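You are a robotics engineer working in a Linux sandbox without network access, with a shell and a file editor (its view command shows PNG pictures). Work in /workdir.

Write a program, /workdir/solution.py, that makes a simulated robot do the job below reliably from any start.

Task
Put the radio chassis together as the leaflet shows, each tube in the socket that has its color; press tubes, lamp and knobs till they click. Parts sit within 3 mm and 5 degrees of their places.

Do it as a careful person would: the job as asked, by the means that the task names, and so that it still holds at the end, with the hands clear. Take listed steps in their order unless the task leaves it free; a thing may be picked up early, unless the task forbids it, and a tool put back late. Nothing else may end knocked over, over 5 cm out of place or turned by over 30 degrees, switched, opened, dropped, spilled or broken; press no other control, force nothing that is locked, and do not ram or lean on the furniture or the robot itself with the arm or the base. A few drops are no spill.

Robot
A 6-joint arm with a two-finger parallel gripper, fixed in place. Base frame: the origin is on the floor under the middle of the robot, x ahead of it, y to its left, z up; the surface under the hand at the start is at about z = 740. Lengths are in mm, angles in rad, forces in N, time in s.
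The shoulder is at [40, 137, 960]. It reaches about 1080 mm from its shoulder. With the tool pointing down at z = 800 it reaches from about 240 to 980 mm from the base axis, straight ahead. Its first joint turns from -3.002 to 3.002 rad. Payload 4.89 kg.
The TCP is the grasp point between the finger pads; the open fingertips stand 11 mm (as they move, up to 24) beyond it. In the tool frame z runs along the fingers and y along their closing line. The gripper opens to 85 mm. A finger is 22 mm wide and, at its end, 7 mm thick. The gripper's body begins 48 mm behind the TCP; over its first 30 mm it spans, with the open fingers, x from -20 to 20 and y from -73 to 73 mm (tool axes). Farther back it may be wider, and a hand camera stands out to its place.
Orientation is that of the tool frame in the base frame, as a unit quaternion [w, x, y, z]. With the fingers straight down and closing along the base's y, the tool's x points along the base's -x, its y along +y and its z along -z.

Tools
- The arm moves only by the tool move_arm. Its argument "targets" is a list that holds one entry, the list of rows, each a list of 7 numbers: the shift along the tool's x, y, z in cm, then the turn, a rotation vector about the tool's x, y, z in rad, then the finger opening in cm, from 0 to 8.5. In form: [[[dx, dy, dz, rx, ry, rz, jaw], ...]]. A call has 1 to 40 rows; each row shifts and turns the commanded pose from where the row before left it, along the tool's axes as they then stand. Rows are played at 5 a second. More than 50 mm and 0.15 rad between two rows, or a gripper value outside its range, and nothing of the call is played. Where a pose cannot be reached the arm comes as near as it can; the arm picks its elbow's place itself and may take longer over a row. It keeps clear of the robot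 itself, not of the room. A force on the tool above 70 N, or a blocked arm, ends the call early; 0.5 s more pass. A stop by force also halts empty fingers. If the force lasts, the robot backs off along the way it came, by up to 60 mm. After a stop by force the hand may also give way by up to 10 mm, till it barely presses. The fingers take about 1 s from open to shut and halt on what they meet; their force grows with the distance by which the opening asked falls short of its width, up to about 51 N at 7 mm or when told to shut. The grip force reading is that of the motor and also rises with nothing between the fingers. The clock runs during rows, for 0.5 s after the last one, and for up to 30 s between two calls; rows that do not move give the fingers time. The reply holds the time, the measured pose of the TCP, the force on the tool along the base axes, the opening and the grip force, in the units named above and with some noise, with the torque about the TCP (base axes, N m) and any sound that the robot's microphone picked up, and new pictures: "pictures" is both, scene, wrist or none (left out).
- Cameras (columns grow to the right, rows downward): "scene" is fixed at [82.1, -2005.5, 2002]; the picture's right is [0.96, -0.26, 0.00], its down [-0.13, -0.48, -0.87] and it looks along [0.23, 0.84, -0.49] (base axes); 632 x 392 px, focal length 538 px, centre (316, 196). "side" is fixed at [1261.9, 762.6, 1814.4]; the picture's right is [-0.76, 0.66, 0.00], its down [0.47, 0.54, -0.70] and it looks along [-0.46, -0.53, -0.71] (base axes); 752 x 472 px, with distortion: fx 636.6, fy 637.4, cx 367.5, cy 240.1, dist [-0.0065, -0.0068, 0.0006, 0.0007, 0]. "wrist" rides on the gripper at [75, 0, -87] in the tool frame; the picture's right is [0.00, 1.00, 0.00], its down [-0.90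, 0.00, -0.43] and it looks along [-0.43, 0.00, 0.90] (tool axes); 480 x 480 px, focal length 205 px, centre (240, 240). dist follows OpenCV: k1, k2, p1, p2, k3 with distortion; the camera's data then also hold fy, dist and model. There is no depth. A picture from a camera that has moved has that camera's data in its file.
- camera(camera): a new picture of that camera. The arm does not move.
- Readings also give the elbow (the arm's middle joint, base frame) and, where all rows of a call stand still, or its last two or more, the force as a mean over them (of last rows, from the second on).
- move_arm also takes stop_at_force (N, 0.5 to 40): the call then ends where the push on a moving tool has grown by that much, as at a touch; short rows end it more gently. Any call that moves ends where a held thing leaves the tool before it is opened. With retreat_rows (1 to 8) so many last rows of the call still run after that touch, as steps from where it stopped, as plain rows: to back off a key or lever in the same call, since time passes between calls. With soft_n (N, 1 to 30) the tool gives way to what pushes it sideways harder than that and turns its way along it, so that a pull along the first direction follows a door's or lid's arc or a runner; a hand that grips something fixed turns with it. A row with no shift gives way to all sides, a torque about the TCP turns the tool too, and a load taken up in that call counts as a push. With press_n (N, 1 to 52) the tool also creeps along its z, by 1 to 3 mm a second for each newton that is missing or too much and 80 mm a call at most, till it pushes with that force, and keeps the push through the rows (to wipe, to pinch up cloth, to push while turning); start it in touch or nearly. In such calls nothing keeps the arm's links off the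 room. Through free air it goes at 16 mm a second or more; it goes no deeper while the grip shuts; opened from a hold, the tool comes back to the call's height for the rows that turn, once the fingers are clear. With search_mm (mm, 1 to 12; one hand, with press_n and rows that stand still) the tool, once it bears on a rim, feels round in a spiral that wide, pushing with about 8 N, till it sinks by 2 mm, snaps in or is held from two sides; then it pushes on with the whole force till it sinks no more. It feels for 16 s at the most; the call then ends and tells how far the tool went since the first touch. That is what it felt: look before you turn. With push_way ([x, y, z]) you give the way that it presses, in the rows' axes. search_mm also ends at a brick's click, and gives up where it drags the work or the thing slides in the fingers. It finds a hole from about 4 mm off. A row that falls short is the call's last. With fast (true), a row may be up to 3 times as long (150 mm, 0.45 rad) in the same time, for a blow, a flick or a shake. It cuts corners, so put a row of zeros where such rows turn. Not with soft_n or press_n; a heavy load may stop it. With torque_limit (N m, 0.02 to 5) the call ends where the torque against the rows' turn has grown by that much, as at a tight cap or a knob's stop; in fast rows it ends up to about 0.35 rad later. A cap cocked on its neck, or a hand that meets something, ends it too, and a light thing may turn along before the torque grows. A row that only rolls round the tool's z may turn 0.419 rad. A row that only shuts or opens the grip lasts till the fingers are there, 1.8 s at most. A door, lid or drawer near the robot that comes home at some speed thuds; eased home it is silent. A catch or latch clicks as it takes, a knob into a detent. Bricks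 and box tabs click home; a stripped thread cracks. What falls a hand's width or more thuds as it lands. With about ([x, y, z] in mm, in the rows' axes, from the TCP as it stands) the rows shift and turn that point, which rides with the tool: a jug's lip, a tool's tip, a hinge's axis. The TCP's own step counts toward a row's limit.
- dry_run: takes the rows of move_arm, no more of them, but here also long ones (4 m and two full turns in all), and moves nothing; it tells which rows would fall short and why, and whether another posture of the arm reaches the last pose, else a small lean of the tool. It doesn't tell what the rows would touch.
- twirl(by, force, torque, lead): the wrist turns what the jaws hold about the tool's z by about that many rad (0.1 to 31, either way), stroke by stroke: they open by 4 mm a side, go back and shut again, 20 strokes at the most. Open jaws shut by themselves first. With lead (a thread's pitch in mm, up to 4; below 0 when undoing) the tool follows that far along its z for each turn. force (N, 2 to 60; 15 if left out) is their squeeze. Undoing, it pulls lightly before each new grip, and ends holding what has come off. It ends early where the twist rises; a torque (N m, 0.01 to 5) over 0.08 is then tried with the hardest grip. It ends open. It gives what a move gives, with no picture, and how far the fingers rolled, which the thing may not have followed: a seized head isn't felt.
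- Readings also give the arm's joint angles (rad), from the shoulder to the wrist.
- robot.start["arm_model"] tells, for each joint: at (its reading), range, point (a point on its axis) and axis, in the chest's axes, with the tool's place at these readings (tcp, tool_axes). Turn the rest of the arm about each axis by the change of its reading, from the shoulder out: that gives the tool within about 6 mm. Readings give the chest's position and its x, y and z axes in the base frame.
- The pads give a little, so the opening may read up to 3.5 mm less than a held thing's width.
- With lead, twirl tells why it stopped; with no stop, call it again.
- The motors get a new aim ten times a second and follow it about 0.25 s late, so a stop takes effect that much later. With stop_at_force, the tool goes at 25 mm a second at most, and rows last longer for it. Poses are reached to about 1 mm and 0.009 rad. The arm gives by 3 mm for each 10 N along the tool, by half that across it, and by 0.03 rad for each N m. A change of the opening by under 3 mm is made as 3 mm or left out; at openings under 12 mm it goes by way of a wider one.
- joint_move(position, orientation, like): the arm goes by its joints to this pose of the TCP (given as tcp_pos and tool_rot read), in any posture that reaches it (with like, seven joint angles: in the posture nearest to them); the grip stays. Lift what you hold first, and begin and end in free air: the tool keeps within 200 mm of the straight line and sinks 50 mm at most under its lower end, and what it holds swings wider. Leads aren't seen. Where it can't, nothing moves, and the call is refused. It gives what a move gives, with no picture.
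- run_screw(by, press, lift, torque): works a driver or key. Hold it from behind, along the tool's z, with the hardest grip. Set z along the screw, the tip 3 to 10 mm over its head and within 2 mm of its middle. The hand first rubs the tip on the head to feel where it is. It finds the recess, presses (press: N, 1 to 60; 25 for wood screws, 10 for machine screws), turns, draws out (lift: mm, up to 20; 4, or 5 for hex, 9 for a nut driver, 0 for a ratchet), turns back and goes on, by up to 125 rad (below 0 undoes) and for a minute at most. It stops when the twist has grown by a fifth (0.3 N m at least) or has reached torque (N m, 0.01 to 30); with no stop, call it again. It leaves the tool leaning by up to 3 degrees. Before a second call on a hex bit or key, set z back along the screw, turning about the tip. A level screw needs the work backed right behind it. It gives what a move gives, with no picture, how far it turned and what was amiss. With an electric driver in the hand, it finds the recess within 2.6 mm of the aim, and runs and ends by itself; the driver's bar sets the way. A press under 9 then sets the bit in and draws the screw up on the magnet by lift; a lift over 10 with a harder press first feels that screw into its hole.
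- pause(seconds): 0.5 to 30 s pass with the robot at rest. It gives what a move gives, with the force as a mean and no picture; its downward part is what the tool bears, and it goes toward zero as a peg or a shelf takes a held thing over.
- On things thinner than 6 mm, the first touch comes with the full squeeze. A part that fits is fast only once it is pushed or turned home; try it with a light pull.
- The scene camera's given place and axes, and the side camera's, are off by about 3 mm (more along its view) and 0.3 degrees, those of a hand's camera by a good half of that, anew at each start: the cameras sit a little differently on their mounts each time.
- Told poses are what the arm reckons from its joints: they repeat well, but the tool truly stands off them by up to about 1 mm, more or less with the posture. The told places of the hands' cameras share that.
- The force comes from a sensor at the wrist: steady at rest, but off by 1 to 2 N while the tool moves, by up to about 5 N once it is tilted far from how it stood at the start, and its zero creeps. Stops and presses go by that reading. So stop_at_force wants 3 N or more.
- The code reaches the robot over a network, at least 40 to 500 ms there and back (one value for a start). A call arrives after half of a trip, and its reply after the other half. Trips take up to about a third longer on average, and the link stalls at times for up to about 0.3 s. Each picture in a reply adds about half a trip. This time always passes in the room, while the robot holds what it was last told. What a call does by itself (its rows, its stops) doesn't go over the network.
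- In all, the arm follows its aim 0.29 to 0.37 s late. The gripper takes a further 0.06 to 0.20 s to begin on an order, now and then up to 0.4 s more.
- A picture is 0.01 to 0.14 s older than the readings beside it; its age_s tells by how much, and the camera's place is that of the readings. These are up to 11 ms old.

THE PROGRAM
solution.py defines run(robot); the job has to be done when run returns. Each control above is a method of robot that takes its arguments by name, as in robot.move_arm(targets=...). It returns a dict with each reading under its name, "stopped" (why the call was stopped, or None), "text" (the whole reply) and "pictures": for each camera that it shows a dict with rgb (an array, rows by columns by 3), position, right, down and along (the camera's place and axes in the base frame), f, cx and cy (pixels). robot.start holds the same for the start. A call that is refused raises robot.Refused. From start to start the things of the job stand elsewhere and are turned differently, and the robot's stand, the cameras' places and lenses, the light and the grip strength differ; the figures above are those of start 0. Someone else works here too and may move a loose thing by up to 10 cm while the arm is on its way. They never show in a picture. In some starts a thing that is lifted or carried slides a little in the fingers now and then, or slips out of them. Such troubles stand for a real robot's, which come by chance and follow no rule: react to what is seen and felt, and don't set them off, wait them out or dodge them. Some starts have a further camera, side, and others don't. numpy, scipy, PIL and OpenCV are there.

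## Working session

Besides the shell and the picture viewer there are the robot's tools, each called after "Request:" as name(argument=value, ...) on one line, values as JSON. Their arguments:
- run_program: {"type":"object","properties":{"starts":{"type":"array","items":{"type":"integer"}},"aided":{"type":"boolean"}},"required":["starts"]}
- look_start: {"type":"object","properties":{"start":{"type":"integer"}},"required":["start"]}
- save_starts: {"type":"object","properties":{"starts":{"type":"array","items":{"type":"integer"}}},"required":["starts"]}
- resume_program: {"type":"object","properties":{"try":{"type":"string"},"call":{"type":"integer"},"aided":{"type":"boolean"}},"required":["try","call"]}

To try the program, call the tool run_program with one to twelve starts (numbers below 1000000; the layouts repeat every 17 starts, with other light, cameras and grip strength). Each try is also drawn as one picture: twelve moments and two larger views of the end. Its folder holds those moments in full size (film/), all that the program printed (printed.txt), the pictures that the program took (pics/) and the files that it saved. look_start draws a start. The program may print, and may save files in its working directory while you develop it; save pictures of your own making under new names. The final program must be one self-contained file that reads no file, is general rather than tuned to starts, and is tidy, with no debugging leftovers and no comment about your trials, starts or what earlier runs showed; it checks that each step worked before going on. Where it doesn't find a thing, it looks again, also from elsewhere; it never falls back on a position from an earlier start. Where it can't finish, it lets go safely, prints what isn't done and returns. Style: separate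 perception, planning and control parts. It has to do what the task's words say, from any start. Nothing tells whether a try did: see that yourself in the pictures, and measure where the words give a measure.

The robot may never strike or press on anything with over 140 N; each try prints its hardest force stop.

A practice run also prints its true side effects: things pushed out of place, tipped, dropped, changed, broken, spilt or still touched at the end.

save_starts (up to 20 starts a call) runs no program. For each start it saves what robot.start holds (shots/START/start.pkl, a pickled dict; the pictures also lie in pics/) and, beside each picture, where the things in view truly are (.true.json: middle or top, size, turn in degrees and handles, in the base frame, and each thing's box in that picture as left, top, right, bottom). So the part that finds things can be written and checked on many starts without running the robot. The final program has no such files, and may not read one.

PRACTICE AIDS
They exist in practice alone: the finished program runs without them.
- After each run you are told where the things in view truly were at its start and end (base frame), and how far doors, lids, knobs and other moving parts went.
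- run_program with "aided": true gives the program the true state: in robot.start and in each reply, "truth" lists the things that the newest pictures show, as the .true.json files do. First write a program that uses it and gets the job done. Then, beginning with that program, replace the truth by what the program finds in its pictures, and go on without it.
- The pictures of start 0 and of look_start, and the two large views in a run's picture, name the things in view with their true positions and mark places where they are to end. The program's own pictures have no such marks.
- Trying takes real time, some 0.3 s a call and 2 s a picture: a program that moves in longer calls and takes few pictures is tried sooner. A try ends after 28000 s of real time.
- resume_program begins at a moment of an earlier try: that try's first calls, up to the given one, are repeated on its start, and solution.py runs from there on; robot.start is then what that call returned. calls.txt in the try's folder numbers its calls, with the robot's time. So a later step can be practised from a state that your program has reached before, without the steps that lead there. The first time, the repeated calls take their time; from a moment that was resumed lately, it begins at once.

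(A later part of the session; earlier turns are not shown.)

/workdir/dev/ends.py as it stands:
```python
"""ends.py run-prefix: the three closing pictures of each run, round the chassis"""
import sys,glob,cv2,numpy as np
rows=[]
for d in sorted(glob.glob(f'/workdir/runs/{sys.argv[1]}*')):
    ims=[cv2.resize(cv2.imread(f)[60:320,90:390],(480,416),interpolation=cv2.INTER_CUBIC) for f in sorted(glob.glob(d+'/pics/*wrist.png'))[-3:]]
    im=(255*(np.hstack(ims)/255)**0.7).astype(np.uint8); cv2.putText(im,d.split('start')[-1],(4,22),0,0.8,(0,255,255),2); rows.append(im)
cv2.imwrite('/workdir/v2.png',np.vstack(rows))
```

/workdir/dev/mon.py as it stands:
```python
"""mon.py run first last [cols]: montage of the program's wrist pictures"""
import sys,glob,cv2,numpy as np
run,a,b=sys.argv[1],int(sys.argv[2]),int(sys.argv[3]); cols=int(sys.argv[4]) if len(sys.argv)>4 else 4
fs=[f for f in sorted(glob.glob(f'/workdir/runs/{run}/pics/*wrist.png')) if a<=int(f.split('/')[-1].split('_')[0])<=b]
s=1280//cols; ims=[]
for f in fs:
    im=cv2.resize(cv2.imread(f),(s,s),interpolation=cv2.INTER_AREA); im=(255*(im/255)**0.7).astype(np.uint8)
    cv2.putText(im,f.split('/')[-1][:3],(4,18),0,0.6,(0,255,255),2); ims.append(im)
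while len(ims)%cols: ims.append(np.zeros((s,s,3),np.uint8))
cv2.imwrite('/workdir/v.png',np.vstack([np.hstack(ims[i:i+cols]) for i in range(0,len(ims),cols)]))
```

View /workdir/v.png

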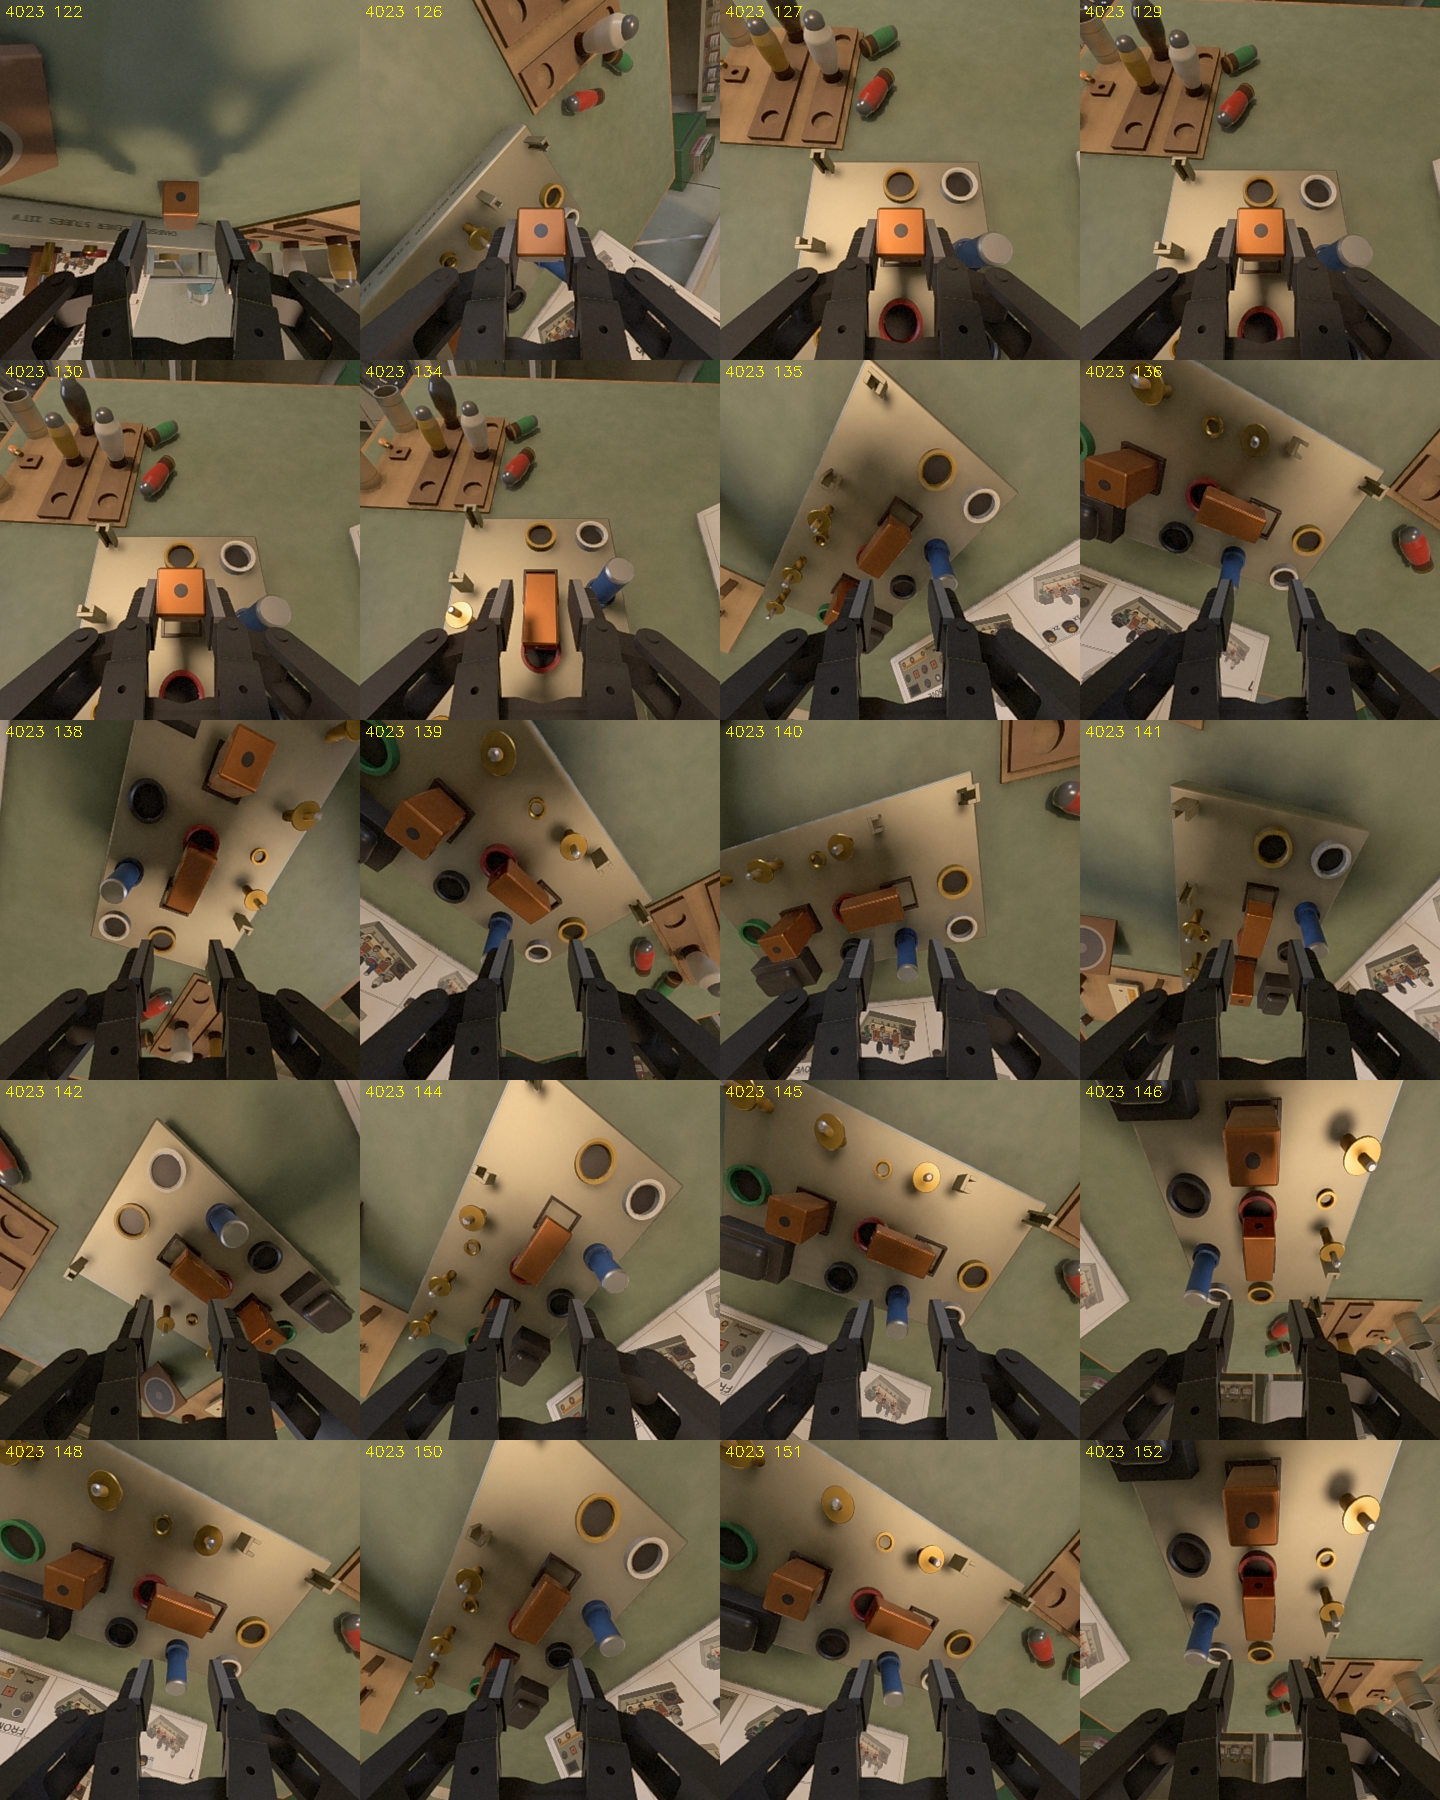

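Request:
run_program(starts=[4026,4013,4028,4017])

```text
start 4026: the program ran to its end; ended at 1333 s after 361 calls; force stops 0; side effects: none; picture: runs/030_start4026/film.png
truly, at the start (base frame, mm): radio chassis middle [795.0, -113.0, 785.0], turned -84.0 degrees; tube shield middle [540.0, 260.0, 775.0], turned -90.0 degrees; coil can middle [682.0, -433.0, 776.0], turned -90.0 degrees; tube shield middle [536.0, 122.0, 775.0], turned 125.0 degrees; coil can middle [643.0, -564.0, 754.0], turned -38.0 degrees; filter capacitor middle [580.0, 181.0, 779.0], turned -131.0 degrees; radio speaker middle [686.0, -347.0, 788.0], turned -90.0 degrees; dial plate middle [610.0, -405.0, 760.0], turned -90.0 degrees; gold radio tube middle [738.0, 273.0, 754.0], turned 5.0 degrees; red radio tube middle [748.0, 203.0, 754.0], turned -47.0 degrees; green radio tube middle [746.0, 156.0, 753.0], turned -32.0 degrees; white radio tube middle [685.0, 185.0, 789.0], turned -90.0 degrees; black radio tube middle [615.0, 263.0, 791.0], turned -90.0 degrees; dial lamp middle [540.0, 185.0, 761.0], turned -90.0 degrees; small radio knob middle [540.0, -493.0, 755.0], turned 58.0 degrees; large tuning knob middle [516.0, -294.0, 755.0], turned 141.0 degrees
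truly, at the end (base frame, mm): radio chassis middle [795.0, -113.0, 785.0], turned -84.0 degrees; tube shield middle [788.0, 5.0, 809.0], turned -150.0 degrees; coil can middle [805.0, -174.0, 810.0], turned 6.0 degrees; tube shield middle [800.0, -115.0, 809.0], turned 106.0 degrees; coil can middle [793.0, -56.0, 810.0], turned -174.0 degrees; filter capacitor middle [852.0, -58.0, 813.0], turned -148.0 degrees; radio speaker middle [728.0, -21.0, 822.0], turned -84.0 degrees; dial plate middle [742.0, -165.0, 816.0], turned -84.0 degrees; gold radio tube middle [788.0, 5.0, 821.0], turned 107.0 degrees; red radio tube middle [800.0, -115.0, 821.0], turned 154.0 degrees; green radio tube middle [811.0, -234.0, 815.0], turned -117.0 degrees; white radio tube middle [846.0, 10.0, 825.0], turned -98.0 degrees; black radio tube middle [859.0, -125.0, 827.0], turned -123.0 degrees; small radio knob middle [744.0, -235.0, 829.0], turned 87.0 degrees; large tuning knob middle [738.0, -173.0, 829.0], turned 175.0 degrees; small radio knob middle [730.0, -96.0, 829.0], turned 64.0 degrees
shield: it is no longer where it was
The radio is put together.

start 4013: the program ran to its end; ended at 1594 s after 440 calls; force stops 0; side effects: none; picture: runs/030_start4013/film.png
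truly, at the start (base frame, mm): radio chassis middle [788.0, -166.0, 785.0], turned -95.0 degrees; tube shield middle [509.0, 223.0, 775.0], turned 50.0 degrees; coil can middle [706.0, -525.0, 776.0], turned 63.0 degrees; tube shield middle [507.0, 100.0, 775.0], turned 147.0 degrees; coil can middle [639.0, -607.0, 754.0], turned 26.0 degrees; filter capacitor middle [572.0, 122.0, 779.0], turned 107.0 degrees; radio speaker middle [686.0, -397.0, 788.0], turned -90.0 degrees; dial plate middle [610.0, -455.0, 760.0], turned -90.0 degrees; gold radio tube middle [763.0, 209.0, 755.0], turned -12.0 degrees; red radio tube middle [685.0, 213.0, 785.0], turned -90.0 degrees; green radio tube middle [685.0, 57.0, 779.0], turned -90.0 degrees; white radio tube middle [782.0, 109.0, 758.0], turned 130.0 degrees; black radio tube middle [615.0, 213.0, 791.0], turned -90.0 degrees; dial lamp middle [501.0, 12.0, 747.0], turned 180.0 degrees; small radio knob middle [495.0, -542.0, 752.0], turned 155.0 degrees; large tuning knob middle [538.0, -358.0, 755.0], turned -76.0 degrees
truly, at the end (base frame, mm): radio chassis middle [788.0, -166.0, 785.0], turned -95.0 degrees; tube shield middle [793.0, -169.0, 809.0], turned 6.0 degrees; coil can middle [787.0, -228.0, 810.0], turned 85.0 degrees; tube shield middle [804.0, -49.0, 809.0], turned 136.0 degrees; coil can middle [798.0, -109.0, 810.0], turned -5.0 degrees; filter capacitor middle [854.0, -123.0, 813.0], turned 75.0 degrees; radio speaker middle [740.0, -64.0, 821.0], turned -95.0 degrees; dial plate middle [726.0, -207.0, 816.0], turned -95.0 degrees; gold radio tube middle [803.0, -49.0, 821.0], turned -123.0 degrees; red radio tube middle [792.0, -169.0, 821.0], turned -154.0 degrees; green radio tube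 middle [781.0, -288.0, 815.0], turned -128.0 degrees; white radio tube middle [861.0, -54.0, 825.0], turned -90.0 degrees; black radio tube middle [848.0, -190.0, 827.0], turned -126.0 degrees; small radio knob middle [715.0, -276.0, 829.0], turned 144.0 degrees; large tuning knob middle [721.0, -214.0, 829.0], turned -22.0 degrees; small radio knob middle [728.0, -137.0, 829.0], turned 63.0 degrees
coil can: it does not sit in its place
shield: it cannot be made out in the fingers
The radio is put together.

start 4028: the program ran to its end; ended at 1274 s after 340 calls; force stops 0; side effects: none; picture: runs/030_start4028/film.png
truly, at the start (base frame, mm): radio chassis middle [951.0, -123.0, 785.0], turned -90.0 degrees; tube shield middle [654.0, 276.0, 775.0], turned 85.0 degrees; coil can middle [832.0, -433.0, 776.0], turned -90.0 degrees; tube shield middle [669.0, 144.0, 775.0], turned -91.0 degrees; coil can middle [857.0, -510.0, 776.0], turned -25.0 degrees; filter capacitor middle [758.0, 113.0, 779.0], turned -91.0 degrees; radio speaker middle [836.0, -347.0, 788.0], turned -90.0 degrees; dial plate middle [760.0, -405.0, 760.0], turned -90.0 degrees; gold radio tube middle [713.0, 219.0, 760.0], turned 11.0 degrees; red radio tube middle [933.0, 93.0, 755.0], turned 126.0 degrees; green radio tube middle [828.0, 112.0, 779.0], turned -91.0 degrees; white radio tube middle [829.0, 190.0, 789.0], turned -91.0 degrees; black radio tube middle [795.0, 269.0, 791.0], turned 76.0 degrees; dial lamp middle [697.0, 63.0, 747.0], turned 141.0 degrees; small radio knob middle [648.0, -457.0, 753.0], turned 57.0 degrees; large tuning knob middle [695.0, -405.0, 755.0], turned 89.0 degrees
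truly, at the end (base frame, mm): radio chassis middle [950.0, -123.0, 785.0], turned -90.0 degrees; tube shield middle [954.0, -125.0, 809.0], turned -64.0 degrees; coil can middle [955.0, -185.0, 810.0], turned 1.0 degrees; tube shield middle [953.0, -6.0, 809.0], turned 148.0 degrees; coil can middle [954.0, -65.0, 810.0], turned 0.0 degrees; filter capacitor middle [1012.0, -73.0, 813.0], turned -92.0 degrees; radio speaker middle [892.0, -25.0, 821.0], turned -90.0 degrees; dial plate middle [893.0, -170.0, 816.0], turned -90.0 degrees; gold radio tube middle [954.0, -5.0, 821.0], turned 118.0 degrees; red radio tube middle [954.0, -125.0, 821.0], turned -135.0 degrees; green radio tube middle [955.0, -245.0, 815.0], turned 108.0 degrees; white radio tube middle [1012.0, -5.0, 825.0], turned -91.0 degrees; black radio tube middle [1013.0, -141.0, 827.0], turned -25.0 degrees; dial lamp middle [895.0, -135.0, 795.0], turned 160.0 degrees; small radio knob middle [887.0, -99.0, 829.0], turned 14.0 degrees; large tuning knob middle [888.0, -177.0, 829.0], turned 128.0 degrees
shield: it is no longer where it was
The radio is put together.

start 4017: the program ran to its end; ended at 1744 s after 435 calls; force stops 0; side effects: none; picture: runs/030_start4017/film.png
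truly, at the start (base frame, mm): radio chassis middle [947.0, -60.0, 785.0], turned -94.0 degrees; tube shield middle [700.0, 270.0, 775.0], turned 12.0 degrees; coil can middle [752.0, -520.0, 754.0], turned 32.0 degrees; tube shield middle [680.0, 133.0, 775.0], turned -160.0 degrees; coil can middle [832.0, -445.0, 776.0], turned -90.0 degrees; filter capacitor middle [897.0, 259.0, 773.0], turned 145.0 degrees; radio speaker middle [836.0, -297.0, 788.0], turned -90.0 degrees; dial plate middle [760.0, -355.0, 760.0], turned -90.0 degrees; gold radio tube middle [765.0, 235.0, 785.0], turned -90.0 degrees; red radio tube middle [834.0, 313.0, 785.0], turned -90.0 degrees; green radio tube middle [895.0, 200.0, 753.0], turned -177.0 degrees; white radio tube middle [835.0, 235.0, 789.0], turned -90.0 degrees; black radio tube middle [892.0, 326.0, 762.0], turned 19.0 degrees; dial lamp middle [821.0, 367.0, 747.0], turned 93.0 degrees; small radio knob middle [701.0, -356.0, 755.0], turned 92.0 degrees; large tuning knob middle [661.0, -294.0, 755.0], turned -145.0 degrees
truly, at the end (base frame, mm): radio chassis middle [947.0, -60.0, 785.0], turned -94.0 degrees; tube shield middle [951.0, -63.0, 809.0], turned -139.0 degrees; coil can middle [955.0, -3.0, 810.0], turned 86.0 degrees; tube shield middle [959.0, 56.0, 809.0], turned 67.0 degrees; coil can middle [948.0, -122.0, 810.0], turned -93.0 degrees; filter capacitor middle [1013.0, -15.0, 813.0], turned 126.0 degrees; radio speaker middle [896.0, 41.0, 821.0], turned -94.0 degrees; dial plate middle [887.0, -103.0, 816.0], turned -94.0 degrees; gold radio tube middle [959.0, 57.0, 821.0], turned -115.0 degrees; red radio tube middle [951.0, -62.0, 821.0], turned -164.0 degrees; green radio tube middle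 [944.0, -182.0, 815.0], turned -169.0 degrees; white radio tube middle [1017.0, 54.0, 825.0], turned -106.0 degrees; black radio tube middle [1008.0, -82.0, 827.0], turned 175.0 degrees; small radio knob middle [877.0, -172.0, 829.0], turned 112.0 degrees; large tuning knob middle [881.0, -110.0, 829.0], turned -135.0 degrees; small radio knob middle [886.0, -32.0, 829.0], turned -99.0 degrees
The radio is put together.
```

```bash
cd /workdir && cmp solution.py final_028.py && echo same && python dev/ends.py 030
```

```text
same
```

View /workdir/v2.png

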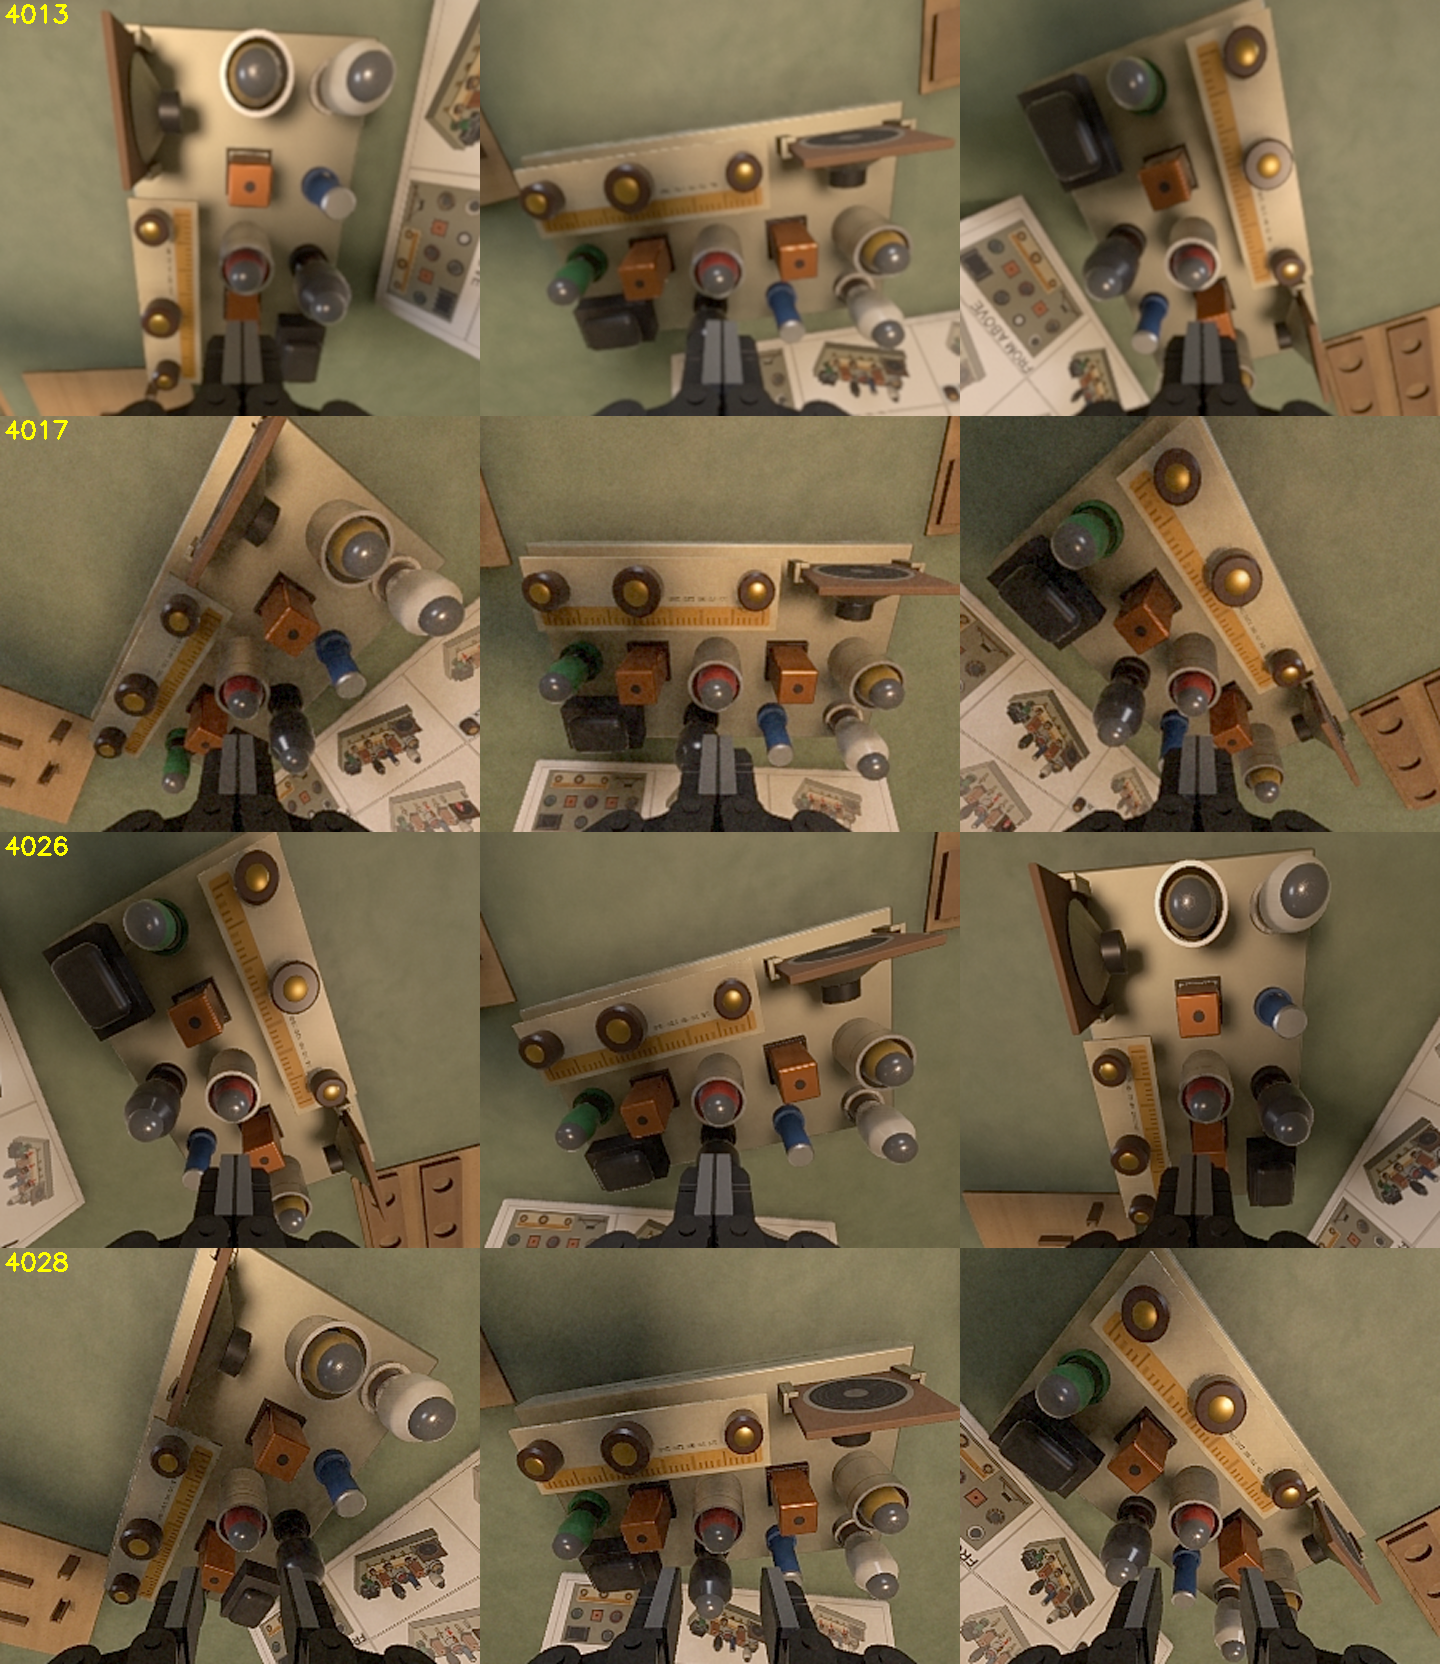

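```bash
cd /workdir && cat > dev/lamps.py <<'EOF'
"""lamps.py: for each final try, a crop round the lamp's place in the last close picture before the dial plate goes on"""
import glob,json,cv2,numpy as np
runs={'028_start4015':None,'028_start4019':None,'028_start4020':None,'028_start4021':None,
'029_start4022':(822,-68,-87),'029_start4023':(799,-212,-86),'029_start4024':(819,-116,-93),'029_start4025':(887,-13,-93),
'030_start4026':(795,-113,-84),'030_start4013':(788,-166,-95),'030_start4028':(950,-123,-90),'030_start4017':(947,-60,-94)}
print(open(glob.glob('runs/030_start4013/pics/005_wrist.json')[0]).read()[:600])
for r in runs: print(r, sorted(x.split('/')[-1] for x in glob.glob(f'runs/{r}/*')), open(f'runs/{r}/printed.txt').read().splitlines())
EOF
python dev/lamps.py; grep -n "click" solution.py | head -30
```

```text
495:    clicked: bool = False
536:    clicks: bool = False
543:        return self.part is not None and (self.part.clicked or not self.clicks)
1625:        fast = [seat.part for seat in scene.seats if seat.clicks or seat.depth > LIFT / 3]
1731:        self.aim, self.opening, self.clicks = self.pose, FULL_OPENING, 0
1752:            self.clicks += 'snap' in self.reply['text']
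1780:    def press_till_click(self, free_force, limit, lowest):
1781:        """Pushes down ever harder, till a click is heard, the force is at its limit or the tool at its lowest.
1785:        clicks, start = self.clicks, self.pose[:3, 3]
1788:            if self.clicks > clicks or self.pose[2, 3] < lowest:
1891:            movable = [part for part in scene.things(thing, scene.chassis, *scene.trays) if not part.clicked]
1955:        part.clicked, part.presses, part.failures = False, 0, -1
1992:        free_force, clicks = arm.force, arm.clicks
1994:        if height() > ON_RIM and arm.clicks == clicks and self.still_holds() and not any(seat.nudges):
1997:        if seat.clicks and inside and arm.clicks == clicks and self.still_holds():
1998:            arm.press_till_click(free_force, 0.45 * arm.reply['gripper_force'], arm.pose[2, 3] - 4)
2000:        return inside or arm.clicks > clicks
2003:        """Presses on a part that stands in its seat with the shut fingertips. True if it clicks."""
2004:        arm, stance, clicks = self.arm, self.planner.pressing(part), self.arm.clicks
2012:        arm.press_till_click(free_force, 52, stance.tool[2, 3] - 7)
2015:        return arm.clicks > clicks
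2031:        """Puts the held part into its seat, checks that it sits there, and sees that it has clicked."""
2033:        clicks = arm.clicks
2043:        part.pose, part.clicked = part.spun_like(scene.seat_pose(seat), part.pose), arm.clicks > clicks
2056:        if seat.clicks and not part.clicked:
2058:            part.clicked = self.press_home(part)
2059:            if not part.clicked and part.presses < PRESSES:
2060:                raise Trouble('it does not click')Traceback (most recent call last):
  File "/workdir/dev/lamps.py", line 6, in <module>
    print(open(glob.glob('runs/030_start4013/pics/005_wrist.json')[0]).read()[:600])
               ~~~~~~~~~~~~~~~~~~~~~~~~~~~~~~~~~~~~~~~~~~~~~~~~~~~^^^
IndexError: list index out of range
```

```bash
cd /workdir && python dev/mon.py 030_start4013 60 175 8; cp v.png m0.png; python dev/mon.py 030_start4013 225 330 8; cp v.png m1.png
```

```text
(no output)
```

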